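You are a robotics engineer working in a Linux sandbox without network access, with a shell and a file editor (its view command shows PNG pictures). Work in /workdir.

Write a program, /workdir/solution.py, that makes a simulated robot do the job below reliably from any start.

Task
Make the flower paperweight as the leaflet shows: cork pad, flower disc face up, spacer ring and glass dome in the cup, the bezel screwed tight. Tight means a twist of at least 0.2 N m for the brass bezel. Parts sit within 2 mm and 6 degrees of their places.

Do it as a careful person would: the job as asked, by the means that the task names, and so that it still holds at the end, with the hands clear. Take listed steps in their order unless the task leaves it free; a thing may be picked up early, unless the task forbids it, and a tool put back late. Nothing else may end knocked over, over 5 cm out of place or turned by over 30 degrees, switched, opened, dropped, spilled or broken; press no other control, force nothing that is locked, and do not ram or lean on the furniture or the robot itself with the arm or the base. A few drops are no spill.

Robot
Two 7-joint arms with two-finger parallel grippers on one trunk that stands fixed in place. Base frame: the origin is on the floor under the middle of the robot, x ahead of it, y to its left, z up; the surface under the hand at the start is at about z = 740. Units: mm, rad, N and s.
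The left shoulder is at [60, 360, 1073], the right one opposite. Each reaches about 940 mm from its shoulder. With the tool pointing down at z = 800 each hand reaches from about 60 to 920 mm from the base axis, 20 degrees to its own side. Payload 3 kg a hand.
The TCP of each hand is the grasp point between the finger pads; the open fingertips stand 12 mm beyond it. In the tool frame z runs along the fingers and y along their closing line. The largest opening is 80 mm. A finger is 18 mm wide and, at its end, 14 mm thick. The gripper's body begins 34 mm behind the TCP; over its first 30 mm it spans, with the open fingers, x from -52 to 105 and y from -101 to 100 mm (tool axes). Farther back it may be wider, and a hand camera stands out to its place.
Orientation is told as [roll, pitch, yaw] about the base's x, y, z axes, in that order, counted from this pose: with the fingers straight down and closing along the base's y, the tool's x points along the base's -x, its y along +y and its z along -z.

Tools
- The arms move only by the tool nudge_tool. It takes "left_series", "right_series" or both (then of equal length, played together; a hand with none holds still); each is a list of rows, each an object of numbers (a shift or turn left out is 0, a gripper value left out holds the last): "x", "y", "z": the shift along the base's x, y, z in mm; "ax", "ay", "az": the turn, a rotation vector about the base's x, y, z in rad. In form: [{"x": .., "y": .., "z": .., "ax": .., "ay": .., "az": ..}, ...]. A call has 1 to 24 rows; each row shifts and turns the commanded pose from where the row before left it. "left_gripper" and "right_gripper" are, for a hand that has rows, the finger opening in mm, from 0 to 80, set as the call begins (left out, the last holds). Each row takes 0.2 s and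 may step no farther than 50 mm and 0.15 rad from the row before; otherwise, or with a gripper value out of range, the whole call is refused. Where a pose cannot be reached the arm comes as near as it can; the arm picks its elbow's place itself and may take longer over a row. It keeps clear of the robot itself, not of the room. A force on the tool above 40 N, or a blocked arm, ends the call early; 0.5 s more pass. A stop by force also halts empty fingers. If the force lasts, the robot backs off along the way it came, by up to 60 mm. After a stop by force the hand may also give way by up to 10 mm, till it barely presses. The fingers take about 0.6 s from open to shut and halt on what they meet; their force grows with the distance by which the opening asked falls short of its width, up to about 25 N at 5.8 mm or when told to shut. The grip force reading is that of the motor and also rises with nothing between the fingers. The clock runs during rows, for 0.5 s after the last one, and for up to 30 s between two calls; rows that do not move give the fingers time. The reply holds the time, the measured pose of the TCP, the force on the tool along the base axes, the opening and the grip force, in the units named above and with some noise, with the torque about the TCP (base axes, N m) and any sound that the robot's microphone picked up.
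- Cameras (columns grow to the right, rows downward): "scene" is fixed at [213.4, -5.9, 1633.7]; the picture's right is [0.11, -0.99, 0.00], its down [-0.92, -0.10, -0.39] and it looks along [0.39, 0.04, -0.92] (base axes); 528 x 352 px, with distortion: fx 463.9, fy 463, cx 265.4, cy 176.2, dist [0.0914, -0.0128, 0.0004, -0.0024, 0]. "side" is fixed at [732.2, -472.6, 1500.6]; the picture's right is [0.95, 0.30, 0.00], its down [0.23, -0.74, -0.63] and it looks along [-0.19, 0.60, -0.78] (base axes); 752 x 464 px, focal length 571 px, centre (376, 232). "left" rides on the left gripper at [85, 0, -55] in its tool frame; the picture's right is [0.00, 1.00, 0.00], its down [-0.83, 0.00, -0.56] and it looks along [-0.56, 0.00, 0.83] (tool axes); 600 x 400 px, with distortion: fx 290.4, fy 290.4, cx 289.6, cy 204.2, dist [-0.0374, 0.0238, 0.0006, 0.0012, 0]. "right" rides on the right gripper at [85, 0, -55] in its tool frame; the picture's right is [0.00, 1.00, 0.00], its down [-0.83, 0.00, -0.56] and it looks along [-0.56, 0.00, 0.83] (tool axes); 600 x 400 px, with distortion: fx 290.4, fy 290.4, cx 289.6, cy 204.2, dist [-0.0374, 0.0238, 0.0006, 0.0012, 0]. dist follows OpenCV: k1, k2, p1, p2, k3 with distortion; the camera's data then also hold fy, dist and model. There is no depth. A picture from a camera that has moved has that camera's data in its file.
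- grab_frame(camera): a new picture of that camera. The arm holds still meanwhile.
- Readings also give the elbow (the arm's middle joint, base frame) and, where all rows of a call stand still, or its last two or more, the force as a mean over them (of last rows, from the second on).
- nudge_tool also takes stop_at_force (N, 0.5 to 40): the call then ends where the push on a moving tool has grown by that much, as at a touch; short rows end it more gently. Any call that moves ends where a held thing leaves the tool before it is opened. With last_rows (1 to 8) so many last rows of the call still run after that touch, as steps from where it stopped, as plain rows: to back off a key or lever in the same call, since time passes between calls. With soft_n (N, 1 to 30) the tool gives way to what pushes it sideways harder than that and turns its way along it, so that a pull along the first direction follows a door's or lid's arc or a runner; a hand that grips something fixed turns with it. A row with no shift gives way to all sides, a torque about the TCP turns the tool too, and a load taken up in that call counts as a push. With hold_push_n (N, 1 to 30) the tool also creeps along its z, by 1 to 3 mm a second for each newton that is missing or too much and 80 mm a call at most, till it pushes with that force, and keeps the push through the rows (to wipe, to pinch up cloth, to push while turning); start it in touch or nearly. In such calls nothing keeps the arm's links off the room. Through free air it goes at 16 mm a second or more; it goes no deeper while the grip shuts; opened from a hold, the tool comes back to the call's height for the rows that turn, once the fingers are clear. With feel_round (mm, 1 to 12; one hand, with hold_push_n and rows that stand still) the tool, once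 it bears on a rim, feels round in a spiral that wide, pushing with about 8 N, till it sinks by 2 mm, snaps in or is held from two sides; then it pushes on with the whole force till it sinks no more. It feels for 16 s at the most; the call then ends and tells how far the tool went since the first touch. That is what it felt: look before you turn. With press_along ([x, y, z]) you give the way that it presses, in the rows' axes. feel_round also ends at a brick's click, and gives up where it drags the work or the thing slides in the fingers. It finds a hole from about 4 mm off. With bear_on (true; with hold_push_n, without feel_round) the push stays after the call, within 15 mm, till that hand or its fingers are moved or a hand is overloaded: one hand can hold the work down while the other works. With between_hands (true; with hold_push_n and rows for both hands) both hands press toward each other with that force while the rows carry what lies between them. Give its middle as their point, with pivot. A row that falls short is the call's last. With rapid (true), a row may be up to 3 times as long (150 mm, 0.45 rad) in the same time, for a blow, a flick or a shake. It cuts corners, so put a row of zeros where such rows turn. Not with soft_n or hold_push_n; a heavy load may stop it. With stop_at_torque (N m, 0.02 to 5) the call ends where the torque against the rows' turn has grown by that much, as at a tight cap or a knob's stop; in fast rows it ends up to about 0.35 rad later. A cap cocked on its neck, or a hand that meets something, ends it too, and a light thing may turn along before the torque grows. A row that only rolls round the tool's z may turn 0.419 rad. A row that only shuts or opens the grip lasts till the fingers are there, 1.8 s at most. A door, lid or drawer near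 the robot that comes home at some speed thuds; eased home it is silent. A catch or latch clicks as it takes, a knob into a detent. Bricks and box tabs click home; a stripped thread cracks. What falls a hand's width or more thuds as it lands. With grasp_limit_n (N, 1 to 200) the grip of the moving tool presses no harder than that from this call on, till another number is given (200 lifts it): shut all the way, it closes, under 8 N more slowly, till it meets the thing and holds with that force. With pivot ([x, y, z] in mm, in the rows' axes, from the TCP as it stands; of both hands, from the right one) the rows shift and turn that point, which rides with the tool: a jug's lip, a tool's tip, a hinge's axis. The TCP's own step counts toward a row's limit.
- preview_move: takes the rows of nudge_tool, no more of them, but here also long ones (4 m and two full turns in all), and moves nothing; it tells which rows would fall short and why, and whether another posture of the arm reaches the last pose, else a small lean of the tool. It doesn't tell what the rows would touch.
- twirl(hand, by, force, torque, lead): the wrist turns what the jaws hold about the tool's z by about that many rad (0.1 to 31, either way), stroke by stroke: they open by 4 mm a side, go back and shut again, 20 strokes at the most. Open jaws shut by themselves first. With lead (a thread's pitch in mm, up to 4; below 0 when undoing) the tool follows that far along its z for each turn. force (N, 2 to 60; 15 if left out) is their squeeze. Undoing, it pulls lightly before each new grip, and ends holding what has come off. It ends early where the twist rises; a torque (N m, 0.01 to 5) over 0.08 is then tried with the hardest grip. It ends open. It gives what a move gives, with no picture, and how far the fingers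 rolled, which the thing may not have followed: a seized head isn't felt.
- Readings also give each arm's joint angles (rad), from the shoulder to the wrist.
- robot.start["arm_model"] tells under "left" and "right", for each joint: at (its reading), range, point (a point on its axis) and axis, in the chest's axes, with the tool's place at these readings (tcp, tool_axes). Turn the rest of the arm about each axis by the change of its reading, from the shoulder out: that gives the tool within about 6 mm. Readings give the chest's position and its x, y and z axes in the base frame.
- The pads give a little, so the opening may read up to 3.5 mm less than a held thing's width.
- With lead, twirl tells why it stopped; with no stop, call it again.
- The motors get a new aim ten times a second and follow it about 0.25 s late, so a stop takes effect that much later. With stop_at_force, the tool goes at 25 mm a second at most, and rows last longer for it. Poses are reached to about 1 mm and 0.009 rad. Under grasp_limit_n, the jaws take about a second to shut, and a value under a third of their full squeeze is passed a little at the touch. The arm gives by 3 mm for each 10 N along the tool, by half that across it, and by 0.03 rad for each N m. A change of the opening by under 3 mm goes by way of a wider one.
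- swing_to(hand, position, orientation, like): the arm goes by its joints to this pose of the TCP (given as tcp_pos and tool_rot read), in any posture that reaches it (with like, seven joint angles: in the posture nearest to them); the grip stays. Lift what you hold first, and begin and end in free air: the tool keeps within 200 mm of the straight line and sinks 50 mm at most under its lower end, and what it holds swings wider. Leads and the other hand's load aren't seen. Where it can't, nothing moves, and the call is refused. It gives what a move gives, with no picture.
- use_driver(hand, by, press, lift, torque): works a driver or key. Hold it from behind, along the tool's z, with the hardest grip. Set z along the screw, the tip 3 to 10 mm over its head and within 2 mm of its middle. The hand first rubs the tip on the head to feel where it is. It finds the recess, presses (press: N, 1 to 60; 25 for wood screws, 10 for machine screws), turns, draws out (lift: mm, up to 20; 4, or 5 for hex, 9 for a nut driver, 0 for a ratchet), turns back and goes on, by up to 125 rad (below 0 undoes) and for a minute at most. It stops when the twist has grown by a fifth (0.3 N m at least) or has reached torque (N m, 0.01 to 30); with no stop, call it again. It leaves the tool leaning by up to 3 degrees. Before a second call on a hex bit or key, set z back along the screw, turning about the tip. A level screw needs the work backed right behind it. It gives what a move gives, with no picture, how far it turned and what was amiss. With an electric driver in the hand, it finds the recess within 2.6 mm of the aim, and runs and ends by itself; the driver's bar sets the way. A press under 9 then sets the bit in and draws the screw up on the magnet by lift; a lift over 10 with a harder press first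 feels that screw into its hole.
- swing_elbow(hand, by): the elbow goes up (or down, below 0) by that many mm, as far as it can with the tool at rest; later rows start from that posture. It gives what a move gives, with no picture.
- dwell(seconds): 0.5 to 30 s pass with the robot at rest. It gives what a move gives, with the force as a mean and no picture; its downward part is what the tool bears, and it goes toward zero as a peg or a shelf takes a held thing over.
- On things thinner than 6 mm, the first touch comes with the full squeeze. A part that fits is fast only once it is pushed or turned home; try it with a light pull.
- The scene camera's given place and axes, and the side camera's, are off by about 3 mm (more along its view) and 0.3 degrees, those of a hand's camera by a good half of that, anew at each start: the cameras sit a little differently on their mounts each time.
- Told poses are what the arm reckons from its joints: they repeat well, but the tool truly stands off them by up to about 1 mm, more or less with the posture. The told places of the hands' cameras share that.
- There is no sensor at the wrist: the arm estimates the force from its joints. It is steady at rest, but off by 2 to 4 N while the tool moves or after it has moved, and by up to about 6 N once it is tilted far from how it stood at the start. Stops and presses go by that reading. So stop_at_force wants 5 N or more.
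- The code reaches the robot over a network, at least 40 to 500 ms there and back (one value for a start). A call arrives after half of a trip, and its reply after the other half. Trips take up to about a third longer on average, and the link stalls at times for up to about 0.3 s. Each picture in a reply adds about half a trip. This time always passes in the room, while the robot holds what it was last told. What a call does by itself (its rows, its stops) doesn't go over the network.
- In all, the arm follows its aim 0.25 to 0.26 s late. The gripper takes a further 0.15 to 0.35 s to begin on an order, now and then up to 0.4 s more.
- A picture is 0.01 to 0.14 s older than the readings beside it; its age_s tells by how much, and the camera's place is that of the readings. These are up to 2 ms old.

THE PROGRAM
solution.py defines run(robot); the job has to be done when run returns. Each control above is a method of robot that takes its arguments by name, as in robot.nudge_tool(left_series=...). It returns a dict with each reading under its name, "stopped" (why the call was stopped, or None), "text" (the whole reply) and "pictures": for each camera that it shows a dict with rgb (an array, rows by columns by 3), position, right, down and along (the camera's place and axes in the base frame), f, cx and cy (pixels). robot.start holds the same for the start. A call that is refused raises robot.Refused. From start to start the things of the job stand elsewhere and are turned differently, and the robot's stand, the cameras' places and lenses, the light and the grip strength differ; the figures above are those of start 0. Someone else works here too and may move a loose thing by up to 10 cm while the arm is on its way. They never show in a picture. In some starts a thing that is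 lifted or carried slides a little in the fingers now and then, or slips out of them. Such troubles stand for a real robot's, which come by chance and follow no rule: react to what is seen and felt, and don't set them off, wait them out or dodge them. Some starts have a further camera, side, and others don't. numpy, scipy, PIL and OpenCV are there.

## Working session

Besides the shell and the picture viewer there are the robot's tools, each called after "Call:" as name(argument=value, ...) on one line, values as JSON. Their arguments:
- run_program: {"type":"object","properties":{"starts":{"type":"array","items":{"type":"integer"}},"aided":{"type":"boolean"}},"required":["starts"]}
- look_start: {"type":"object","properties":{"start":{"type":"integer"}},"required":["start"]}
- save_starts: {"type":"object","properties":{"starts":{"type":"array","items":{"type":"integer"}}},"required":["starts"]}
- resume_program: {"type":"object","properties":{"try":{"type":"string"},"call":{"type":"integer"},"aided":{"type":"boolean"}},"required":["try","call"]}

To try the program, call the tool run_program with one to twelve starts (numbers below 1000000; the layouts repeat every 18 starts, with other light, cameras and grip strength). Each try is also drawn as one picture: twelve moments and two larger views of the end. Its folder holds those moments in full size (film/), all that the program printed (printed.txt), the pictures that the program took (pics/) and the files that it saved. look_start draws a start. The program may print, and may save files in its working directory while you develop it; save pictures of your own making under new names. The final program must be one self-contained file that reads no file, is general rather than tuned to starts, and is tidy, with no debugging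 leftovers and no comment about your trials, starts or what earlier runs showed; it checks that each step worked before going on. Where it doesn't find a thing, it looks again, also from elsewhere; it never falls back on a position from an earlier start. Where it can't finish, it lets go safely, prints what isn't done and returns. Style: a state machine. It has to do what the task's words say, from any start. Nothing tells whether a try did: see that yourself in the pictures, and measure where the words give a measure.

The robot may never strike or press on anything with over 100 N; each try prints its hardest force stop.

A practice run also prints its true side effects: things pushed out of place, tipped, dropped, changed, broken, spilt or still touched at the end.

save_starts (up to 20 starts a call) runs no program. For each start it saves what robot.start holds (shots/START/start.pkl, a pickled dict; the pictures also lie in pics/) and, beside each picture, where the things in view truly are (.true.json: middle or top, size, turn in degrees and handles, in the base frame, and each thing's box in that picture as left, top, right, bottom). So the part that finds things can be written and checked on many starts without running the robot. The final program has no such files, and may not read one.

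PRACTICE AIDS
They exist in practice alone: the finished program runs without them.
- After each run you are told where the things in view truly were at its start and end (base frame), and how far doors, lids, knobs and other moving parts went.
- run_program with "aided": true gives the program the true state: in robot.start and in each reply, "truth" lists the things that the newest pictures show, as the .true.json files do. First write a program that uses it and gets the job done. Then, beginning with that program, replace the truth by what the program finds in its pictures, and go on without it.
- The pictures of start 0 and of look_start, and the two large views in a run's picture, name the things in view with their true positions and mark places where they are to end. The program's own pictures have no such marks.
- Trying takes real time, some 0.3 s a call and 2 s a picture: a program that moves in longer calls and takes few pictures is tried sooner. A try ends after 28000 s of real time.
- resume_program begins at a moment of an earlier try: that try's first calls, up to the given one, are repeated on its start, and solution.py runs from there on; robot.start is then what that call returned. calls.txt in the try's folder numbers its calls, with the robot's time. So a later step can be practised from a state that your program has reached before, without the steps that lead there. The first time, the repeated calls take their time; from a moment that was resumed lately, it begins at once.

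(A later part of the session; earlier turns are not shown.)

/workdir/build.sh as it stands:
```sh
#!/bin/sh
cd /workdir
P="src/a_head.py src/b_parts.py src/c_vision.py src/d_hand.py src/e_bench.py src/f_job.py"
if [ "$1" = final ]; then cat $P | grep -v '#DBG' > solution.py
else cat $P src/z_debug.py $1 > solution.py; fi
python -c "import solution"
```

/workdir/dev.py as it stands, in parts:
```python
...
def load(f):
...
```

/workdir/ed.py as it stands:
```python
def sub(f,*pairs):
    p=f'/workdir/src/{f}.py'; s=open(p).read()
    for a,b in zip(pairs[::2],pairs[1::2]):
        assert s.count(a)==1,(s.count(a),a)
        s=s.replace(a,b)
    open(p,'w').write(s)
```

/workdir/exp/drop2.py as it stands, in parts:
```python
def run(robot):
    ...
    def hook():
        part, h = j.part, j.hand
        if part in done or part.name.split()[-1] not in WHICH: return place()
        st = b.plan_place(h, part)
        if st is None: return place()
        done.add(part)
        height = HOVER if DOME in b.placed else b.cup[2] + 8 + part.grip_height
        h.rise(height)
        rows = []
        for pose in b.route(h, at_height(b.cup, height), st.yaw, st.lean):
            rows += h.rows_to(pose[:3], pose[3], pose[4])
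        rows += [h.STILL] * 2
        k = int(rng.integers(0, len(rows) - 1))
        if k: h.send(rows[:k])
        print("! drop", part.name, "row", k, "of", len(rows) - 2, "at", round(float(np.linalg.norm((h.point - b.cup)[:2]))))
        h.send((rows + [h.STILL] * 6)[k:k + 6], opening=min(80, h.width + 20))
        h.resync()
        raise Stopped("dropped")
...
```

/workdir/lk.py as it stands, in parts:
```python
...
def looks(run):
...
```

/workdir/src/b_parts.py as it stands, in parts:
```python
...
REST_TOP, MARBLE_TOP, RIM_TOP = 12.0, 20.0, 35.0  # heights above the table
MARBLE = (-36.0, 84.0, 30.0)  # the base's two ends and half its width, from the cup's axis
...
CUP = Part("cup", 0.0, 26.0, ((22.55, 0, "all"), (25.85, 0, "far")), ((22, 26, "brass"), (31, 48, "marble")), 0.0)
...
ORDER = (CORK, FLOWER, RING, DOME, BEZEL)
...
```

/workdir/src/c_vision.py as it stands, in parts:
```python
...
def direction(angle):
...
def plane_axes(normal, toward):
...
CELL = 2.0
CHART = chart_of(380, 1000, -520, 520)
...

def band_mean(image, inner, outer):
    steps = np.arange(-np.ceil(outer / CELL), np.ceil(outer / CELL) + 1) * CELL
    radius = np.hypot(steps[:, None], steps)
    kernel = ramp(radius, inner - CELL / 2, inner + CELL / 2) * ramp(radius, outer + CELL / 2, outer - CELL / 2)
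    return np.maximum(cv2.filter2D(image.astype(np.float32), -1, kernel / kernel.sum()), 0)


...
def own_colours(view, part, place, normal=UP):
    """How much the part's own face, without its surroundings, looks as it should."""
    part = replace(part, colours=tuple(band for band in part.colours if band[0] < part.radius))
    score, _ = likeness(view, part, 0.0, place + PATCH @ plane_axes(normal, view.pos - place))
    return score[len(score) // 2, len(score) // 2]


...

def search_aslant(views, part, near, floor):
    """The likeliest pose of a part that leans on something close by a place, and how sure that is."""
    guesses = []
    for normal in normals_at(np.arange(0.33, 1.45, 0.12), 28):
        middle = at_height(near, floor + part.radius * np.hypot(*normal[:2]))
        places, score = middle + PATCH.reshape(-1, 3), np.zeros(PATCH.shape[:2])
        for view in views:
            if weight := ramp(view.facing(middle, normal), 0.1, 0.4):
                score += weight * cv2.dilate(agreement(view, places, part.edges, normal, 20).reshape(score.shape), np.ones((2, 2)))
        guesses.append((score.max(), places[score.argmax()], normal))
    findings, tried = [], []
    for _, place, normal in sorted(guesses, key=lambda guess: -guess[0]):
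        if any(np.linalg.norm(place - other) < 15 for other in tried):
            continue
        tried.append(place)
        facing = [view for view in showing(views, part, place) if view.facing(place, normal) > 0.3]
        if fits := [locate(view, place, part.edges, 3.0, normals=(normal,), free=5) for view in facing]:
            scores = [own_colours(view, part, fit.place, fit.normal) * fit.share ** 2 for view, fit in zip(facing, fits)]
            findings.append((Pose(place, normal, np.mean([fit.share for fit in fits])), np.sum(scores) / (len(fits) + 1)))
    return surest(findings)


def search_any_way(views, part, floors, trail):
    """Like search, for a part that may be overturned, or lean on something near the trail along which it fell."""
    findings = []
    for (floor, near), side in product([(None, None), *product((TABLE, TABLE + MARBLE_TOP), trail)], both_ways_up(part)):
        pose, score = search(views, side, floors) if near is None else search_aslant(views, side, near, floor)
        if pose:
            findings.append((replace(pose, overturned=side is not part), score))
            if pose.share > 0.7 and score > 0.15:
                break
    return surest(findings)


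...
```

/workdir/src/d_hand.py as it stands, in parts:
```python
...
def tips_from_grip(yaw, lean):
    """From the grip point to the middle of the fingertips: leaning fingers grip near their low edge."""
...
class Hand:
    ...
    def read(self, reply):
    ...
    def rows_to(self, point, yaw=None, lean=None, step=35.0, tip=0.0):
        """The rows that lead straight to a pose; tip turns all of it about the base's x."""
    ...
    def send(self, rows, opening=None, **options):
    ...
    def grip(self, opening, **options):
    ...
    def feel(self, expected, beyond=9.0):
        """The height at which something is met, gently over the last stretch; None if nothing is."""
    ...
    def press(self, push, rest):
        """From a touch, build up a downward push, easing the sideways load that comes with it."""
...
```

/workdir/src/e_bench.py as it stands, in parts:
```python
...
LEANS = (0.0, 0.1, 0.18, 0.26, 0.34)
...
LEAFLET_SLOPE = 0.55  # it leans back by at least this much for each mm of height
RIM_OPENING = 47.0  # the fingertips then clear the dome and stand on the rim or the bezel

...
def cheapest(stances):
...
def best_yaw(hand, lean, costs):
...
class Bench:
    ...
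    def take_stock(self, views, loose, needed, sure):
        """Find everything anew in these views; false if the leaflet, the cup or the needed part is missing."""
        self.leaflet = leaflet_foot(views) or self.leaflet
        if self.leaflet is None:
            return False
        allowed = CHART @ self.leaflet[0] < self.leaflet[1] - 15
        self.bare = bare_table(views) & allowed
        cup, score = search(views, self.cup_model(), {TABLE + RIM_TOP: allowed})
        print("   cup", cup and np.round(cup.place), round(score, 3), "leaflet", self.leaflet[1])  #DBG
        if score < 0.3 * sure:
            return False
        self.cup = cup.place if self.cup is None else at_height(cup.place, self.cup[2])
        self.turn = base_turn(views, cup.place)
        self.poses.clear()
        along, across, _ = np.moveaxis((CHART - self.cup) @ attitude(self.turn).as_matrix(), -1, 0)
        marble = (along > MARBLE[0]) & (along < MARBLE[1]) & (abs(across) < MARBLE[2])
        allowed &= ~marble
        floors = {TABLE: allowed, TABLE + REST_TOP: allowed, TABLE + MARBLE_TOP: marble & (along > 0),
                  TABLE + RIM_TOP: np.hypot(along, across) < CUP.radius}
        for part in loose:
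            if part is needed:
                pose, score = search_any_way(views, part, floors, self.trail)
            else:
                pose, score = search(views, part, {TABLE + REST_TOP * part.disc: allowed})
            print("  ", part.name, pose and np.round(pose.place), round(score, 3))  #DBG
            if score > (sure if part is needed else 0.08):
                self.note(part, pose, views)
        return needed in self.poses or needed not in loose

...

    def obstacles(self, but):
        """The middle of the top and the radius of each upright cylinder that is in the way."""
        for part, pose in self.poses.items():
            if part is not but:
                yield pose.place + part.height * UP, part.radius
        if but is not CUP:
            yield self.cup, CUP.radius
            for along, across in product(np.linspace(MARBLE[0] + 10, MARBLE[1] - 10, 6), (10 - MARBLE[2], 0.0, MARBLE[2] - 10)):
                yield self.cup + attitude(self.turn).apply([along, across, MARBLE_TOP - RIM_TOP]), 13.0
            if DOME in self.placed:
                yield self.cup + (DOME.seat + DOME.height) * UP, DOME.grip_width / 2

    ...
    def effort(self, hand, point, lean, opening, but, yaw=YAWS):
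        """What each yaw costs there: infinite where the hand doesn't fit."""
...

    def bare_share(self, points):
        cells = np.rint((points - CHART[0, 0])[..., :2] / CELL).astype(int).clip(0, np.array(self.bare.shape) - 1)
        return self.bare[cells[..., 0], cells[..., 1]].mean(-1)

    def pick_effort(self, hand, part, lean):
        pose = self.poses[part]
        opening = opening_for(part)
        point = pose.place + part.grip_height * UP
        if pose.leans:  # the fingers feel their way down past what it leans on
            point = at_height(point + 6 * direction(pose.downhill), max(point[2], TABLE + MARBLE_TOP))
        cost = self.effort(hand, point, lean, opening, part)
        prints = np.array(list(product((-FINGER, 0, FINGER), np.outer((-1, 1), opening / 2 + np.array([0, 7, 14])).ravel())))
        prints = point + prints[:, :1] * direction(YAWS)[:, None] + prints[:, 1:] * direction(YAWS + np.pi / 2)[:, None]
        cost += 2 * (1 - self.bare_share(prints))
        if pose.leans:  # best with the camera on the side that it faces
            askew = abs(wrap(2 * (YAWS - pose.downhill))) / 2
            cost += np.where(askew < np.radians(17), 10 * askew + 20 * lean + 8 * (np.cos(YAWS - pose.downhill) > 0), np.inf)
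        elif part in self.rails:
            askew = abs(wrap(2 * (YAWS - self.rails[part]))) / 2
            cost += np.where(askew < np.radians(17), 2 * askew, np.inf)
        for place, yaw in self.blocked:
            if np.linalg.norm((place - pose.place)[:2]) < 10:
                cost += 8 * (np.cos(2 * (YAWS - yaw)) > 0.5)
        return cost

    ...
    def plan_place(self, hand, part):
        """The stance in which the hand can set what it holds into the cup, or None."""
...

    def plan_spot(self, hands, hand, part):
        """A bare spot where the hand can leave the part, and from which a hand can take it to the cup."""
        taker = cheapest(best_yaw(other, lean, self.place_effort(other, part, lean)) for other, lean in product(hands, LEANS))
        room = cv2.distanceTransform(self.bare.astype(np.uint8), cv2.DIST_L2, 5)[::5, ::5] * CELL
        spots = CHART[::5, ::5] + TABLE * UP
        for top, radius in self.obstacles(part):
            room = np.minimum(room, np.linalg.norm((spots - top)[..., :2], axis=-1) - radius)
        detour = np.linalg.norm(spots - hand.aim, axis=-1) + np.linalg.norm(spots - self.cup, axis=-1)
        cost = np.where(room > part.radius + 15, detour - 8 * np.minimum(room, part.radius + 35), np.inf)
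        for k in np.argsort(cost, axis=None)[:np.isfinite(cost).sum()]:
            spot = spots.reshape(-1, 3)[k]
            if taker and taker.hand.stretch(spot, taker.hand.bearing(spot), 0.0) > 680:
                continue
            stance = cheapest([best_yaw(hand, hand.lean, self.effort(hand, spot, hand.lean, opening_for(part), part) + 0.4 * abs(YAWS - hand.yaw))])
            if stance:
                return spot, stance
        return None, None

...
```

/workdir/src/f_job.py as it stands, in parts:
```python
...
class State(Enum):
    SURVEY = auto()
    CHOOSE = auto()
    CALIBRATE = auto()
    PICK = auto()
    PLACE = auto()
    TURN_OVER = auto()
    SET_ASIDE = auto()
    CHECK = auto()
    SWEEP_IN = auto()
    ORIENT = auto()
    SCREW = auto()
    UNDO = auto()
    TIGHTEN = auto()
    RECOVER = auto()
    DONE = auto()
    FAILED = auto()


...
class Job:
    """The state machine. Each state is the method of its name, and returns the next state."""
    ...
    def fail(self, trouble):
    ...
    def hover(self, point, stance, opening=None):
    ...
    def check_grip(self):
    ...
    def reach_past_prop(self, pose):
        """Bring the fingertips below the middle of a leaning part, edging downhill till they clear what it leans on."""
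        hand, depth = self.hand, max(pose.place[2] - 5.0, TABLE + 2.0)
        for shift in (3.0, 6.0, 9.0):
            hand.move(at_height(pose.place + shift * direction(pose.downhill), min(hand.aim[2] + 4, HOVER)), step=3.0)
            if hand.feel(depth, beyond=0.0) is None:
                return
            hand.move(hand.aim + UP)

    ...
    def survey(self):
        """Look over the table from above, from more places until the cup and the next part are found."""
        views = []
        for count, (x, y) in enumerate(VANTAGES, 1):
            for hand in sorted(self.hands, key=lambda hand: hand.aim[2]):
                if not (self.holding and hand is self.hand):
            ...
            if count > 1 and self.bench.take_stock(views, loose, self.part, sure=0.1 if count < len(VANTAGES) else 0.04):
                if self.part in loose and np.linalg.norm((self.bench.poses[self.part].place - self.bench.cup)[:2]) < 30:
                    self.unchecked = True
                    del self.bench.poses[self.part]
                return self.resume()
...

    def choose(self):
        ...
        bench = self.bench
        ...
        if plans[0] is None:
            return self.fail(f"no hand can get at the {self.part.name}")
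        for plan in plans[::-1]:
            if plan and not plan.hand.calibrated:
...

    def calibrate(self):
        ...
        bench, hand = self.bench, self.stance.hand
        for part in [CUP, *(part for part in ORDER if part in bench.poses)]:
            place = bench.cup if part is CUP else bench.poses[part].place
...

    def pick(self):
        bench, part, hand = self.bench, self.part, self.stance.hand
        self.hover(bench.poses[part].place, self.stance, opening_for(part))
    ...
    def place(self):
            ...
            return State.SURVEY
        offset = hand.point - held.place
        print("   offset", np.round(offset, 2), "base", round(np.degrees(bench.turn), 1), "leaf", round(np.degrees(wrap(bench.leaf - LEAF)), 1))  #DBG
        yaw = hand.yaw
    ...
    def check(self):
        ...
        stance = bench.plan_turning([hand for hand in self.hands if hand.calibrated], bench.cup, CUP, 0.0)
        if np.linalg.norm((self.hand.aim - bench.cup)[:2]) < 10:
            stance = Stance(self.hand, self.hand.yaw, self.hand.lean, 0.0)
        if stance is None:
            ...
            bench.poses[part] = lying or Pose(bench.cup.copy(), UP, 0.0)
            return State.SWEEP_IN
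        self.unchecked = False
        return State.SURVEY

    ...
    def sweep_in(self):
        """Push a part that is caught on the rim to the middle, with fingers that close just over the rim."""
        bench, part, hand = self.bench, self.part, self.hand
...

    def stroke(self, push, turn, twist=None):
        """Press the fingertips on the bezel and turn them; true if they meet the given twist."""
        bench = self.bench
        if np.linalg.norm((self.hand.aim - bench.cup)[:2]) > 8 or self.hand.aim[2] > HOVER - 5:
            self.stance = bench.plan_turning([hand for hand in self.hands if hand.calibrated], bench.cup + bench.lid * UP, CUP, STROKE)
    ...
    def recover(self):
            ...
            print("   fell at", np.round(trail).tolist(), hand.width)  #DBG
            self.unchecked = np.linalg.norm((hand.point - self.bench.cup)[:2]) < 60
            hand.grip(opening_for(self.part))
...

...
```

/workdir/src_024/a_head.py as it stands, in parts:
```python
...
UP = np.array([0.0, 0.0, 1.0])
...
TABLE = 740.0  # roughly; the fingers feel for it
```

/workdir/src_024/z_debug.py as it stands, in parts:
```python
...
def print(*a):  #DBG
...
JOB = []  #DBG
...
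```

```bash
cd /workdir && cp -r src src_029 && python - <<'E'
from ed import sub
sub('c_vision','''def band_mean(image, inner, outer):''','''def charted(sheet, points):
    """What a sheet of the chart holds at these points."""
    cells = np.rint((points - CHART[0, 0])[..., :2] / CELL).astype(int).clip(0, np.array(sheet.shape) - 1)
    return sheet[cells[..., 0], cells[..., 1]]


def band_mean(image, inner, outer):''',
'if band[0] < part.radius))','if band[2] != "table"))',
'''def search_aslant(views, part, near, floor):
    """The likeliest pose of a part that leans on something close by a place, and how sure that is."""''',
'''def search_aslant(views, part, near, floor, allowed):
    """The likeliest pose of a part that leans on something close by a place, with its low edge on that floor."""''',
'''        guesses.append((score.max(), places[score.argmax()], normal))
    findings, tried''','''        score = score.ravel() * charted(allowed, places + part.radius * plane_axes(normal, -UP)[0])
        guesses.append((score.max(), places[score.argmax()], normal))
    findings, tried''',
'search_aslant(views, side, near, floor)','search_aslant(views, side, near, floor, floors[floor])')
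sub('e_bench','''        marble = (along > MARBLE[0]) & (along < MARBLE[1]) & (abs(across) < MARBLE[2])
        allowed &= ~marble
        floors = {TABLE: allowed, TABLE + REST_TOP: allowed, TABLE + MARBLE_TOP: marble & (along > 0),
                  TABLE + RIM_TOP: np.hypot(along, across) < CUP.radius}
''','''        off_marble = np.max([MARBLE[0] - along, along - MARBLE[1], abs(across) - MARBLE[2]], 0)
        over_cup = np.hypot(along, across) < CUP.radius
        allowed &= off_marble > 0
        floors = {TABLE: allowed, TABLE + REST_TOP: allowed, TABLE + MARBLE_TOP: (off_marble < 5) & ~over_cup, TABLE + RIM_TOP: over_cup}
''','''    def bare_share(self, points):
        cells = np.rint((points - CHART[0, 0])[..., :2] / CELL).astype(int).clip(0, np.array(self.bare.shape) - 1)
        return self.bare[cells[..., 0], cells[..., 1]].mean(-1)

''','','cost += 2 * (1 - self.bare_share(prints))','cost += 2 * (1 - charted(self.bare, prints).mean(-1))',
'''    def obstacles(self, but):''','''    def over_cup(self, place, within=30.0):
        return np.linalg.norm((place - self.cup)[:2]) < within

    def obstacles(self, but):''',
'''    def plan_spot(self, hands, hand, part):''','''    def plan_drag(self, hands, part):
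        """The shift that brings the part to the barest table, and a stance for shut fingers all along it."""
        place, ways = self.poses[part].place, direction(np.arange(24) * np.pi / 12)
        room = charted(self.bare, place + DRAG * ways[:, None] + (part.radius + 4) * ways).mean(-1)
        shift = DRAG * ways[np.argmax(room - 0.1 * ways @ self.leaflet[0])]
        return shift, cheapest(best_yaw(hand, lean, sum(self.effort(hand, point, lean, 0.0, part) for point in (place, place + shift)))
                               for hand, lean in product(hands, LEANS))

    def plan_spot(self, hands, hand, part):''',
'''RIM_OPENING = 47.0''','''DRAG = 35.0  # how far a part is slid out of a tight corner
RIM_OPENING = 47.0''')
sub('f_job','''    PICK = auto()
''','''    DRAG = auto()
    PICK = auto()
''','''    SWEEP_IN = auto()
''','''    SWEEP_IN = auto()
    LIFT_OUT = auto()
''','''        hand, depth = self.hand, max(pose.place[2] - 5.0, TABLE + 2.0)
''','''        hand, bench = self.hand, self.bench
        depth = max(pose.place[2] - 5.0, bench.cup[2] + 1.0 if bench.over_cup(pose.place) else TABLE + 2.0)
''','''                if self.part in loose and np.linalg.norm((self.bench.poses[self.part].place - self.bench.cup)[:2]) < 30:
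                    self.unchecked = True
''','''                pose = self.bench.poses.get(self.part)
                if pose and self.bench.over_cup(pose.place) and not (pose.leans and pose.place[2] > self.bench.cup[2]):
                    self.unchecked = True
''','''            return self.fail(f"no hand can get at the {self.part.name}")
        for plan in''','''            return State.DRAG
        for plan in''',
'''    def pick(self):
''','''    def drag(self):
        """Slide a part that the open fingers can't get round to freer table, under the shut fingertips."""
        place = self.bench.poses[self.part].place
        shift, stance = self.bench.plan_drag(self.hands, self.part)
        if stance is None:
            return self.fail(f"no hand can get at the {self.part.name}")
        self.hover(place - tips_from_grip(stance.yaw, stance.lean), stance, opening=0.0)
        hand, rest = self.hand, self.hand.force
        if hand.feel(place[2] + self.part.height, beyond=self.part.height + 4) is not None:
            hand.press(5.0, rest)
            hand.send(hand.rows_to(hand.aim + shift, step=4.0))
        return State.SURVEY

    def pick(self):
''','''        if np.linalg.norm((self.hand.aim - bench.cup)[:2]) < 10:
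''','''        if bench.over_cup(self.hand.aim, 10.0):
''','''            return State.SWEEP_IN
''','''            return State.SWEEP_IN if part.disc else State.LIFT_OUT
''','"""Push a part that is caught on the rim to the middle','"""Push a disc that is caught on the rim to the middle',
'''    def stroke(self, push''','''    def lift_out(self):
        """Take hold of a dome or bezel that sits askew on the cup, to set it down anew."""
        bench, part, hand = self.bench, self.part, self.hand
        stance = bench.plan_place(hand, part)
        if stance is None:
            return self.fail("no hand reaches the cup")
        self.hover(bench.poses.pop(part).place, stance, opening=80.0)
        hand.feel(bench.cup[2] + part.grip_height, beyond=0.0)
        hand.grip(0.0, grasp_limit_n=part.squeeze)
        self.holding, self.unchecked = True, False
        self.check_grip()
        return State.PLACE

    def stroke(self, push''',
'if np.linalg.norm((self.hand.aim - bench.cup)[:2]) > 8 or self.hand.aim[2]','if not bench.over_cup(self.hand.aim, 8.0) or self.hand.aim[2]',
'self.unchecked = np.linalg.norm((hand.point - self.bench.cup)[:2]) < 60','self.unchecked = self.bench.over_cup(hand.point, 60.0)')
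E
cat > exp/r2.py <<'E'

def run(robot):
    robot.start.setdefault("arm_model", {s: {"point": [[60, y, 0]]} for s, y in (("left", 360), ("right", -360))})
    j = Job(robot); JOB.append(j); b = j.bench
    t = robot.start["t"]
    placed, trail = min(CASES, key=lambda c: abs(c[0] - t))[1:]
    b.placed = list(ORDER[:placed]); b.trail = np.array(trail, float)
    accept = j.accept
    def once():
        accept(); return State.DONE
    j.accept = once
    j.run()
    print("! time", robot.dwell(seconds=0.5)["t"])
E
for r in 029_start1 029_start12 029_start6 029_start11 027_start56; do echo $r; python - <<E
import pickle
L=pickle.load(open('runs/$r/looks.pkl','rb'))
C=[l.split() for l in open('runs/$r/calls.txt')]
G=[(c[0],c[1]) for c in C if c[3]=='grab_frame']
print([(k,l['state'],G[k]) for k,l in enumerate(L) if k in {'029_start1':(23,24),'029_start12':(9,10),'029_start6':(45,46),'029_start11':(42,43),'027_start56':(25,26)}['$r']])
E
done
```

```text
029_start1
[(23, 'CHECK', ('139', '286.4')), (24, 'SURVEY', ('141', '292.6'))]
029_start12
[(9, 'CHECK', ('51', '92.4')), (10, 'SURVEY', ('57', '107.2'))]
029_start6
[(45, 'CHECK', ('267', '660.8')), (46, 'SURVEY', ('269', '664.5'))]
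029_start11
[(42, 'CHECK', ('260', '608.3')), (43, 'CHECK', ('282', '657.7'))]
027_start56
[(25, 'CHECK', ('135', '241.6')), (26, 'SURVEY', ('141', '252.1'))]
```

```bash
cd /workdir && (cat exp/r2.py; echo 'CASES=[(286.4,2,[(711,-67,784),(724,0,785)]),(92.4,1,[(555.4,-269.4,784),(554,-201,784)]),(660.8,4,[(629,-47,817),(572,-52,817)]),(608.3,3,[(736,-103,787)]),(241.6,3,[(570,24,788),(602,-71,788),(634,-166,788)])]') > exp/r3.py && ./build.sh exp/r3.py
```

```text
(no output)
```

Call:
resume_program(try="029_start1", call=139, aided=true)

```text
start 1: the program ran to its end; ended at 396 s after 57 calls; force stops 0; side effects: none; picture: runs/030_start1/film.png
truly, at the start (base frame, mm): marble base middle [686.0, -65.0, 757.0], turned 175.0 degrees; cork pad middle [660.0, 58.0, 754.0], turned -111.0 degrees; flower disc middle [590.0, 85.0, 753.0], turned -111.0 degrees; spacer ring middle [730.0, 32.0, 753.0], turned -111.0 degrees; glass dome middle [564.0, -88.0, 755.0], turned 74.0 degrees; brass bezel middle [605.0, -230.0, 746.0], turned 56.0 degrees; letter t block middle [680.0, -370.0, 752.0], turned -93.0 degrees; letter n block middle [610.0, -435.0, 752.0], turned -92.0 degrees; disc rest middle [660.0, 58.0, 746.0], turned -111.0 degrees; letter h block middle [685.0, -435.0, 752.0], turned -86.0 degrees; fern block middle [756.0, -405.0, 752.0], turned -88.0 degrees
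truly, at the end (base frame, mm): marble base middle [686.0, -65.0, 757.0], turned 175.0 degrees; cork pad middle [710.0, -67.0, 765.0], turned -111.0 degrees; flower disc middle [709.0, -68.0, 769.0], turned 174.0 degrees; spacer ring middle [709.0, -68.0, 772.0], turned -97.0 degrees; glass dome middle [564.0, -88.0, 755.0], turned 74.0 degrees; brass bezel middle [605.0, -230.0, 746.0], turned 56.0 degrees; letter n block middle [610.0, -435.0, 752.0], turned -92.0 degrees; letter h block middle [685.0, -435.0, 752.0], turned -86.0 degrees; letter t block middle [680.0, -370.0, 752.0], turned -93.0 degrees; type chase middle [700.0, -580.0, 747.0], turned -90.0 degrees; fern block middle [756.0, -405.0, 752.0], turned -88.0 degrees
The paperweight is assembled; its bezel is down on its seat and withstands a twist of 0.28 N m.
! time 396.1
```

Call:
resume_program(try="029_start12", call=51, aided=true)

```text
start 12: the program ran to its end; ended at 319 s after 114 calls; force stops 0; side effects: none; picture: runs/031_start12/film.png
truly, at the start (base frame, mm): marble base middle [579.0, -271.0, 757.0], turned -7.0 degrees; cork pad middle [621.0, 63.0, 754.0], turned -69.0 degrees; flower disc middle [550.0, 37.0, 753.0], turned -69.0 degrees; spacer ring middle [691.0, 89.0, 753.0], turned -69.0 degrees; glass dome middle [607.0, -68.0, 755.0], turned 48.0 degrees; brass bezel middle [513.0, -143.0, 746.0], turned -126.0 degrees; disc rest middle [621.0, 63.0, 746.0], turned -69.0 degrees; letter n block middle [560.0, -435.0, 752.0], turned -92.0 degrees; letter h block middle [635.0, -435.0, 752.0], turned -86.0 degrees; letter t block middle [630.0, -370.0, 752.0], turned -93.0 degrees; fern block middle [706.0, -405.0, 752.0], turned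 -88.0 degrees; leaflet middle [844.0, -40.0, 873.0], turned -90.0 degrees; type chase middle [650.0, -580.0, 747.0], turned -90.0 degrees; leaflet middle [847.0, -580.0, 873.0], turned -90.0 degrees
truly, at the end (base frame, mm): marble base middle [579.0, -271.0, 757.0], turned -7.0 degrees; cork pad middle [556.0, -269.0, 765.0], turned -70.0 degrees; flower disc middle [556.0, -268.0, 769.0], turned -7.0 degrees; spacer ring middle [691.0, 89.0, 753.0], turned -69.0 degrees; glass dome middle [607.0, -68.0, 755.0], turned 48.0 degrees; brass bezel middle [548.0, -66.0, 746.0], turned -129.0 degrees; letter n block middle [560.0, -435.0, 752.0], turned -92.0 degrees; letter h block middle [635.0, -435.0, 752.0], turned -86.0 degrees; letter t block middle [630.0, -370.0, 752.0], turned -93.0 degrees; type chase middle [650.0, -580.0, 747.0], turned -90.0 degrees; fern block middle [706.0, -405.0, 752.0], turned -88.0 degrees; leaflet middle [847.0, -580.0, 873.0], turned -90.0 degrees
The paperweight is assembled; its bezel is down on its seat and withstands a twist of 0.28 N m.
! time 319.3
```

Call:
resume_program(try="029_start6", call=267, aided=true)

```text
start 6: the program ran to its end; ended at 1008 s after 173 calls; force stops 0; side effects: none; picture: runs/032_start6/film.png
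truly, at the start (base frame, mm): marble base middle [640.0, -26.0, 757.0], turned 53.0 degrees; cork pad middle [603.0, 225.0, 754.0], turned -103.0 degrees; flower disc middle [530.0, 243.0, 753.0], turned -103.0 degrees; spacer ring middle [675.0, 208.0, 753.0], turned -103.0 degrees; glass dome middle [527.0, 113.0, 755.0], turned -100.0 degrees; brass bezel middle [514.0, -54.0, 746.0], turned 132.0 degrees; letter t block middle [630.0, -270.0, 752.0], turned -93.0 degrees; fern block middle [706.0, -305.0, 752.0], turned -88.0 degrees; letter h block middle [635.0, -335.0, 752.0], turned -86.0 degrees; letter n block middle [560.0, -335.0, 752.0], turned -92.0 degrees; disc rest middle [603.0, 225.0, 746.0], turned -103.0 degrees; leaflet middle [850.0, 43.0, 873.0], turned -90.0 degrees; type chase middle [650.0, -480.0, 747.0], turned -90.0 degrees; leaflet middle [847.0, -480.0, 873.0], turned -90.0 degrees
truly, at the end (base frame, mm): marble base middle [638.0, -25.0, 757.0], turned 54.0 degrees; cork pad middle [623.0, -45.0, 765.0], turned -103.0 degrees; flower disc middle [624.0, -45.0, 769.0], turned 54.0 degrees; spacer ring middle [623.0, -44.0, 772.0], turned -112.0 degrees; glass dome middle [624.0, -45.0, 788.0], turned -99.0 degrees; brass bezel middle [548.0, 20.0, 746.0], turned 134.0 degrees; letter n block middle [560.0, -335.0, 752.0], turned -92.0 degrees; type chase middle [650.0, -480.0, 747.0], turned -90.0 degrees; letter h block middle [635.0, -335.0, 752.0], turned -86.0 degrees; letter t block middle [630.0, -270.0, 752.0], turned -93.0 degrees; disc rest middle [603.0, 225.0, 746.0], turned -103.0 degrees; fern block middle [706.0, -305.0, 752.0], turned -88.0 degrees; daisy block middle [706.0, -645.0, 752.0], turned -88.0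 degrees; leaflet middle [847.0, -480.0, 873.0], turned -90.0 degrees
Not finished, as the step PLACE keeps failing: the brass bezel is not in place, the bezel is not tight.
! time 1007.8
```

Call:
resume_program(try="029_start11", call=260, aided=true)

```text
start 11: the program ran to its end; ended at 882 s after 64 calls; force stops 0; side effects: none; picture: runs/033_start11/film.png
truly, at the start (base frame, mm): marble base middle [718.0, -118.0, 757.0], turned -144.0 degrees; cork pad middle [712.0, 200.0, 754.0], turned -76.0 degrees; flower disc middle [639.0, 182.0, 753.0], turned -76.0 degrees; spacer ring middle [785.0, 218.0, 753.0], turned -76.0 degrees; glass dome middle [729.0, 13.0, 755.0], turned -114.0 degrees; brass bezel middle [629.0, 77.0, 746.0], turned 137.0 degrees; letter n block middle [660.0, -335.0, 752.0], turned -92.0 degrees; letter t block middle [730.0, -270.0, 752.0], turned -93.0 degrees; letter h block middle [735.0, -335.0, 752.0], turned -86.0 degrees; disc rest middle [712.0, 200.0, 746.0], turned -76.0 degrees; fern block middle [806.0, -305.0, 752.0], turned -88.0 degrees; type chase middle [750.0, -480.0, 747.0], turned -90.0 degrees
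truly, at the end (base frame, mm): marble base middle [717.0, -117.0, 757.0], turned -144.0 degrees; cork pad middle [737.0, -102.0, 765.0], turned -110.0 degrees; flower disc middle [737.0, -102.0, 769.0], turned -144.0 degrees; spacer ring middle [737.0, -102.0, 772.0], turned -117.0 degrees; glass dome middle [736.0, -97.0, 790.0], turned -113.0 degrees; brass bezel middle [629.0, 76.0, 746.0], turned 137.0 degrees; letter n block middle [660.0, -335.0, 752.0], turned -92.0 degrees; type chase middle [750.0, -480.0, 747.0], turned -90.0 degrees; letter h block middle [735.0, -335.0, 752.0], turned -86.0 degrees; letter t block middle [730.0, -270.0, 752.0], turned -93.0 degrees; disc rest middle [712.0, 200.0, 746.0], turned -76.0 degrees
Not finished, as no hand reaches the cup: the glass dome is not in place, the brass bezel is not in place, the bezel is not tight.
! time 881.5
```

Call:
resume_program(try="027_start56", call=135, aided=true)

```text
start 56: the program ran to its end; ended at 376 s after 56 calls; force stops 0; side effects: none; picture: runs/034_start56/film.png
truly, at the start (base frame, mm): marble base middle [592.0, 38.0, 757.0], turned 11.0 degrees; cork pad middle [600.0, 159.0, 754.0], turned -85.0 degrees; flower disc middle [525.0, 152.0, 753.0], turned -85.0 degrees; spacer ring middle [675.0, 166.0, 753.0], turned -85.0 degrees; glass dome middle [684.0, -122.0, 755.0], turned -74.0 degrees; brass bezel middle [582.0, -97.0, 746.0], turned 55.0 degrees; disc rest middle [600.0, 159.0, 746.0], turned -85.0 degrees; letter t block middle [630.0, -370.0, 752.0], turned -93.0 degrees; letter n block middle [560.0, -435.0, 752.0], turned -92.0 degrees; letter h block middle [635.0, -435.0, 752.0], turned -86.0 degrees; fern block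 middle [706.0, -405.0, 752.0], turned -88.0 degrees; leaflet middle [844.0, -40.0, 873.0], turned -90.0 degrees
truly, at the end (base frame, mm): marble base middle [592.0, 38.0, 757.0], turned 11.0 degrees; cork pad middle [569.0, 34.0, 765.0], turned -85.0 degrees; flower disc middle [569.0, 34.0, 769.0], turned 12.0 degrees; spacer ring middle [569.0, 34.0, 772.0], turned -85.0 degrees; glass dome middle [569.0, 34.0, 788.0], turned 133.0 degrees; brass bezel middle [582.0, -97.0, 746.0], turned 55.0 degrees; letter n block middle [560.0, -435.0, 752.0], turned -92.0 degrees; letter h block middle [635.0, -435.0, 752.0], turned -86.0 degrees; letter t block middle [630.0, -370.0, 752.0], turned -93.0 degrees; type chase middle [650.0, -580.0, 747.0], turned -90.0 degrees; fern block middle [706.0, -405.0, 752.0], turned -88.0 degrees; disc rest middle [600.0, 159.0, 746.0], turned -85.0 degrees; leaflet middle [847.0, -580.0, 873.0], turned -90.0 degrees
The paperweight is assembled; its bezel is down on its seat and withstands a twist of 0.28 N m.
! time 376.0
```

```bash
cd /workdir; echo == 6; cut -c1-120 runs/032_start6/log.txt | grep -v "look " | head -120; echo == 11;  cut -c1-120 runs/033_start11/log.txt | grep -v "look "| head -70
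```

```text
== 6
SURVEY brass bezel left
   cup [629. -48. 775.] 0.092 leaflet 758.0
   brass bezel [617. -47. 784.] 0.247
CHOOSE brass bezel left
CALIBRATE brass bezel left
   see brass bezel 0.92 [613.2 -47.7 782.4] 49.3
   see brass bezel 0.65 [631.2 -47.8 771.9] 2.7
   see brass bezel 0.99 [613.  -47.5 782.3] 49.3
   see brass bezel 0.59 [613.6 -48.9 780.4] 49.3
   mount [-3.0000e-02  2.5000e-01  1.2600e+00  6.1317e+02 -4.7410e+01]
CHOOSE brass bezel left
PICK brass bezel left
   see brass bezel 0.93 [613.2 -47.3 784. ] 49.3
   see brass bezel 0.63 [627.7 -52.3 775.5] 21.4
   stance 0.0 0.0 0.2 603
   grip 58.5
SET_ASIDE brass bezel left
   see brass bezel 0.29 [548.1   8.2 806.6] 0.0
   felt [549.82   8.55 758.8 ] [1.  0.9 0.1]
CHOOSE brass bezel left
PICK brass bezel left
   see brass bezel 1.0 [563.3  16.2 741.8] 0.0
   see brass bezel 0.66 [566.2  14.8 737.5] 0.0
   stance -0.61 0.0 0.0 533
   felt [563.03  15.15 740.6 ] [1.1 0.4 1. ]
   settle 1 [ 0.36  0.19 -0.4 ] [ 0.005 -0.006  0.004]
   grip 57.7
PLACE brass bezel left
   see brass bezel 0.99 [628.  -48.9 816.5] 0.0
   see cup 0.71 [628.4 -47.  775. ] 0.0
   offset [ 0.37 -0.24 -0.06] base 53.5 leaf 131.4
   settle 2 [-0.06  0.16  0.4 ] [ 0.005 -0.006  0.004]
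   felt [628.65 -47.13 777.  ] [ 1.3 -0.1  1.3]
   above expected 4.66
PLACE brass bezel left
   see brass bezel 0.99 [627.9 -47.8 816.2] 0.0
   see cup 0.8 [627.9 -46.8 775. ] 0.0
   offset [0.52 0.1  0.57] base 53.5 leaf 131.4
   settle 1 [-0.09  0.18 -0.47] [ 0.005 -0.006  0.004]
   felt [627.99 -46.96 774.8 ] [0.1 0.8 0.7]
   above expected 1.83
PLACE brass bezel left
   see brass bezel 0.99 [626.7 -48.4 816.5] 0.0
   see cup 0.71 [627.3 -47.  775. ] 0.0
   offset [0.51 0.06 0.56] base 53.5 leaf 131.4
   settle 2 [ 0.05 -0.01  0.44] [ 0.005 -0.006  0.004]
   felt [627.27 -46.64 774.6 ] [ 1.7 -0.8 -0.1]
   above expected 1.64
PLACE brass bezel left
   see brass bezel 1.0 [626.  -47.5 817.1] 0.0
   see cup 0.84 [626.5 -47.3 775. ] 0.0
   offset [ 0.94 -0.08  0.23] base 53.5 leaf 131.4
   settle 4 [ 0.22 -0.16  0.37] [ 0.005 -0.006  0.004]
   felt [627.35 -47.33 776.7 ] [ 1.1 -0.1  0.3]
   above expected 4.07
PLACE brass bezel left
   see brass bezel 0.91 [625.9 -48.3 816.4] 0.0
   see cup 0.71 [626.6 -47.3 775. ] 0.0
   offset [0.11 0.32 0.39] base 53.5 leaf 131.4
   settle 4 [-0.57  0.12 -0.29] [ 0.005 -0.006  0.004]
   felt [625.85 -46.53 774.5 ] [-1.3  1.3  0.8]
   above expected 1.71
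PLACE brass bezel left
   see brass bezel 0.99 [625.8 -48.3 816.9] 0.0
   see cup 0.75 [626.5 -46.5 775. ] 0.0
   offset [ 0.85 -0.03  0.01] base 52.7 leaf 131.4
   settle 4 [-0.1   0.   -0.21] [ 0.005 -0.006  0.004]
   felt [626.97 -46.44 776.5 ] [ 1.7  0.4 -0.8]
   above expected 4.09
PLACE brass bezel left
   see brass bezel 0.99 [625.5 -46.8 816.5] 0.0
   see cup 0.81 [626.7 -46.6 775. ] 0.0
   offset [ 0.44 -0.05  0.31] base 53.5 leaf 131.4
   settle 2 [ 0.1  -0.05 -0.51] [ 0.005 -0.006  0.004]
   felt [627.25 -46.73 776.9 ] [1.5 1.5 0. ]
   above expected 4.19
PLACE brass bezel left
   see brass bezel 0.99 [625.5 -47.3 817.2] 0.0
   see cup 0.83 [626.6 -46.7 775. ] 0.0
   offset [0.65 0.26 0.37] base 53.5 leaf 131.4
   settle 3 [ 0.15 -0.05  0.23] [ 0.005 -0.006  0.004]
   felt [626.6  -46.57 774.7 ] [2.3 0.1 0.1]
   above expected 1.93
PLACE brass bezel left
   see brass bezel 0.99 [625.3 -47.6 816.7] 0.0
   see cup 0.86 [626.2 -46.2 775. ] 0.0
   offset [ 0.64 -0.33  0.08] base 53.7 leaf 131.4
   settle 1 [-0.   -0.15 -0.18] [ 0.005 -0.006  0.004]
   felt [626.65 -46.63 776.6 ] [ 2.  -0.6  0.5]
   above expected 4.12
PLACE brass bezel left
   see brass bezel 0.99 [625.9 -46.8 816.5] 0.0
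   see cup 0.78 [626.2 -46.1 775. ] 0.0
   offset [0.14 0.23 0.61] base 53.5 leaf 131.4
   settle 4 [-0.68 -0.45  0.1 ] [ 0.005 -0.006  0.004]
   felt [626.07 -45.74 774.6 ] [ 0.6  1.  -0.7]
   above expected 1.6
PLACE brass bezel left
   see brass bezel 0.99 [624.4 -47.  816.9] 0.0
   see cup 0.8 [624.8 -46.  775. ] 0.0
   offset [ 0.92 -0.08  0.41] base 53.5 leaf 131.4
   settle 2 [0.14 0.22 0.09] [ 0.005 -0.006  0.004]
   felt [625.15 -45.43 774.6 ] [ 1.6 -0.3  0.2]
   above expected 1.79
PLACE brass bezel left
   see brass bezel 1.0 [623.1 -47.  816.7] 0.0
   see cup 0.86 [624.2 -45.7 775. ] 0.0
   offset [ 0.99 -0.28 -0.16] base 53.5 leaf 131.4
   settle 1 [ 0.04 -0.    0.6 ] [ 0.005 -0.006  0.004]
   felt [624.95 -46.13 777.1 ] [ 1.5 -0.8  0.2]
   above expected 4.86
   see brass bezel 0.96 [548.7  19.2 816.7] 0.0
   felt [549.37  19.36 742.2 ] [2.2 0.6 1.1]
Not finished, as the step PLACE keeps failing: the brass bezel is not in place, the bezel is not tight.
! time 1007.8
== 11
SURVEY glass dome left
   cup [ 734. -103.  775.] 0.036 leaflet 856.0
   glass dome [ 754. -131.  762.] 0.083
   brass bezel [627.  76. 740.] 0.859
   cup [ 734. -103.  775.] 0.036 leaflet 856.0
   glass dome [ 754. -131.  762.] 0.083
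   brass bezel [627.  75. 740.] 0.869
   cup [ 734. -102.  775.] 0.035 leaflet 856.0
   glass dome [770. -85. 762.] 0.1
   brass bezel [627.  75. 740.] 0.878
CHOOSE glass dome left
CALIBRATE glass dome left
   see glass dome 0.34 [754.6 -99.5 752.1] 23.9
   see glass dome 0.39 [754.8 -94.5 752.1] 31.8
   see glass dome 0.67 [754.  -77.5 753.1] 31.9
   see glass dome 0.45 [750.9 -81.9 749.4] 22.8
SURVEY glass dome right
   cup [737. -99. 775.] 0.029 leaflet 856.0
   cup [ 735. -100.  775.] 0.029 leaflet 856.0
   cup [ 735. -100.  775.] 0.028 leaflet 856.0
   glass dome [ 750. -131.  762.] 0.104
   brass bezel [627.  75. 740.] 0.877
CHOOSE glass dome right
DRAG glass dome right
   felt [ 749.56 -131.41  775.7 ] [-0.5 -1.   3. ]
SURVEY glass dome right
   cup [736. -99. 775.] 0.027 leaflet 856.0
   cup [ 735. -101.  775.] 0.029 leaflet 856.0
   cup [ 735. -100.  775.] 0.028 leaflet 856.0
   glass dome [734. -95. 767.] 0.1
   brass bezel [627.  75. 740.] 0.889
CHECK glass dome right
Not finished, as no hand reaches the cup: the glass dome is not in place, the brass bezel is not in place, the bezel is 
! time 881.5
```

```bash
cd /workdir && for r in 030_start1 031_start12 034_start56; do echo == $r; cut -c1-100 runs/$r/log.txt | grep "^[A-Z]\|   see [fg]\|grip\|  flower\|  glass" | tr '\n' '|' | cut -c1-2500; echo; done
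```

```text
== 030_start1
SURVEY spacer ring left|   glass dome [564. -92. 740.] 0.267|CHOOSE spacer ring left|DRAG spacer ring left|SURVEY spacer ring right|   glass dome [564. -92. 740.] 0.271|CHOOSE spacer ring right|CALIBRATE spacer ring right|CHOOSE spacer ring right|PICK spacer ring right|   grip 43.0|PLACE spacer ring right|CHECK spacer ring right|The paperweight is assembled; its bezel is down on its seat and withstands a twist of 0.28 N m.|

== 031_start12
SURVEY flower disc left|   flower disc [ 557. -239.  761.] 0.286|   glass dome [607. -69. 740.] 0.314|CHOOSE flower disc left|CALIBRATE flower disc left|CALIBRATE flower disc right|CALIBRATE flower disc right|CALIBRATE flower disc right|CHOOSE flower disc right|CALIBRATE flower disc right|CHOOSE flower disc left|PICK flower disc left|   see flower disc 0.56 [ 561.  -230.8  739.9] 25.3|   see flower disc 0.56 [ 561.  -230.8  739.9] 25.3|   see flower disc 0.56 [ 556.8 -236.3  739.6] 6.5|   see flower disc 0.56 [ 556.8 -236.3  739.6] 6.5|SURVEY flower disc left|   flower disc [ 557. -221.  752.] 0.426|   glass dome [605. -68. 740.] 0.259|CHOOSE flower disc left|PICK flower disc left|   see flower disc 1.0 [ 556.1 -220.1  751.8] 32.7|   see flower disc 1.0 [ 556.1 -220.1  751.8] 32.7|   grip 42.9|SET_ASIDE flower disc left|   see flower disc 0.82 [ 617.  -172.9  822.1] 26.1|CHOOSE flower disc left|PICK flower disc left|   see flower disc 0.94 [ 618.7 -175.7  739.2] 0.0|   see flower disc 0.94 [ 618.7 -175.7  739.2] 0.0|   grip 42.9|PLACE flower disc right|   see flower disc 0.65 [ 554.2 -269.2  817.4] 0.0|PLACE flower disc right|   see flower disc 0.71 [ 554.6 -268.5  816.7] 0.0|CHECK flower disc right|ORIENT flower disc right|The paperweight is assembled; its bezel is down on its seat and withstands a twist of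 0.28 N m.|

== 034_start56
SURVEY glass dome left|   glass dome [618. -99. 747.] 0.176|CHOOSE glass dome left|CALIBRATE glass dome left|CHOOSE glass dome right|PICK glass dome right|   see glass dome 0.92 [ 620.5 -101.2  752.5] 22.8|   see glass dome 0.59 [617.  -99.5 738.7] 18.9|   grip 42.9|SET_ASIDE glass dome right|   see glass dome 0.42 [672.3 -39.  816.5] 0.0|CHOOSE glass dome right|PICK glass dome right|   see glass dome 0.72 [667.4 -41.9 742. ] 0.0|   see glass dome 0.32 [661.1 -45.5 737.6] 0.0|   grip 36.7|PLACE glass dome right|   see glass dome 0.89 [569.4  31.6 811.4] 0.0|CHECK glass dome right|The paperweight is assembled; its bezel is down on its seat and withstands a twist of 0.28 N m.|
```

```bash
cd /workdir && python - <<'E'
from ed import sub
sub('f_job','for part in [CUP, *(part for part in ORDER if part in bench.poses)]:','for part in [CUP, *(part for part, pose in bench.poses.items() if not (pose.leans or pose.overturned))]:',
'''        offset = hand.point - held.place
''','''        offset = np.maximum(hand.point - held.place, [-np.inf, -np.inf, part.grip_height])  # a part only slides downward
''')
s=open('exp/drop2.py').read()
s=s.replace("k = int(rng.integers(0, len(rows) - 1))","k = int(rng.integers(max(0, len(rows) - 2 - LAST), len(rows) - 2))")
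open('exp/drop2.py','w').write(s)
E
grep -n "CALIBRATE" -A6 runs/031_start12/log.txt | head -50 | cut -c1-110; (cat exp/drop2.py; echo 'SEED=2; LAST=3; WHICH=("pad","disc","ring","dome","bezel")') > exp/d3.py; ./build.sh exp/d3.py
```

```text
12:CALIBRATE flower disc left
13-   look 4 right
14-   see cup 0.99 [ 555.  -271.   778.9] 0.0
15-   look 5 right
16-   see cup 0.95 [ 553.4 -270.3  778.8] 0.0
17-   mount [   0.85    1.25   -3.86  554.68 -269.53]
18-   felt [ 554.89 -269.31  781.2 ] [ 1.5 -0.7  1.7]
19:CALIBRATE flower disc right
20-   look 6 right
21-   see cup 0.99 [ 555.1 -270.8  778.9] 0.0
22-   look 7 right
23-   see cup 0.96 [ 553.8 -270.3  778.8] 0.0
24-   mount [   0.59    1.04   -3.84  554.74 -269.64]
25-   felt [ 553.7  -268.63  780.8 ] [ 2.  -2.8  2.5]
26:CALIBRATE flower disc right
27-   look 8 right
28-   see cup 0.95 [ 555.  -270.9  778.8] 0.0
29-   look 9 right
30-   see cup 0.95 [ 553.8 -270.4  779. ] 0.0
31-   mount [   0.6     0.98   -3.87  554.79 -269.75]
32-   felt [ 553.86 -268.63  780.  ] [ 0.2 -0.2  0.7]
33:CALIBRATE flower disc right
34-   look 10 right
35-   see cup 0.95 [ 555.4 -270.8  778.8] 0.0
36-   look 11 right
37-   see cup 0.96 [ 553.7 -270.4  778.7] 0.0
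38-   mount [   0.63    1.43   -3.78  554.85 -269.33]
39-   felt [ 553.75 -268.67  775.4 ] [ 1.2 -1.8 -1.2]
--
41:CALIBRATE flower disc right
42-   look 12 left
43-   see cup 0.99 [ 555.  -269.4  776. ] 0.0
44-   look 13 left
45-   see cup 0.99 [ 553.5 -269.9  776.6] 0.0
46-   mount [-1.5800e+00  4.5000e-01 -1.0400e+00  5.5385e+02 -2.6851e+02]
47-   felt [ 554.55 -268.28  775.37] [ 0.9  0.  -0.1]
```

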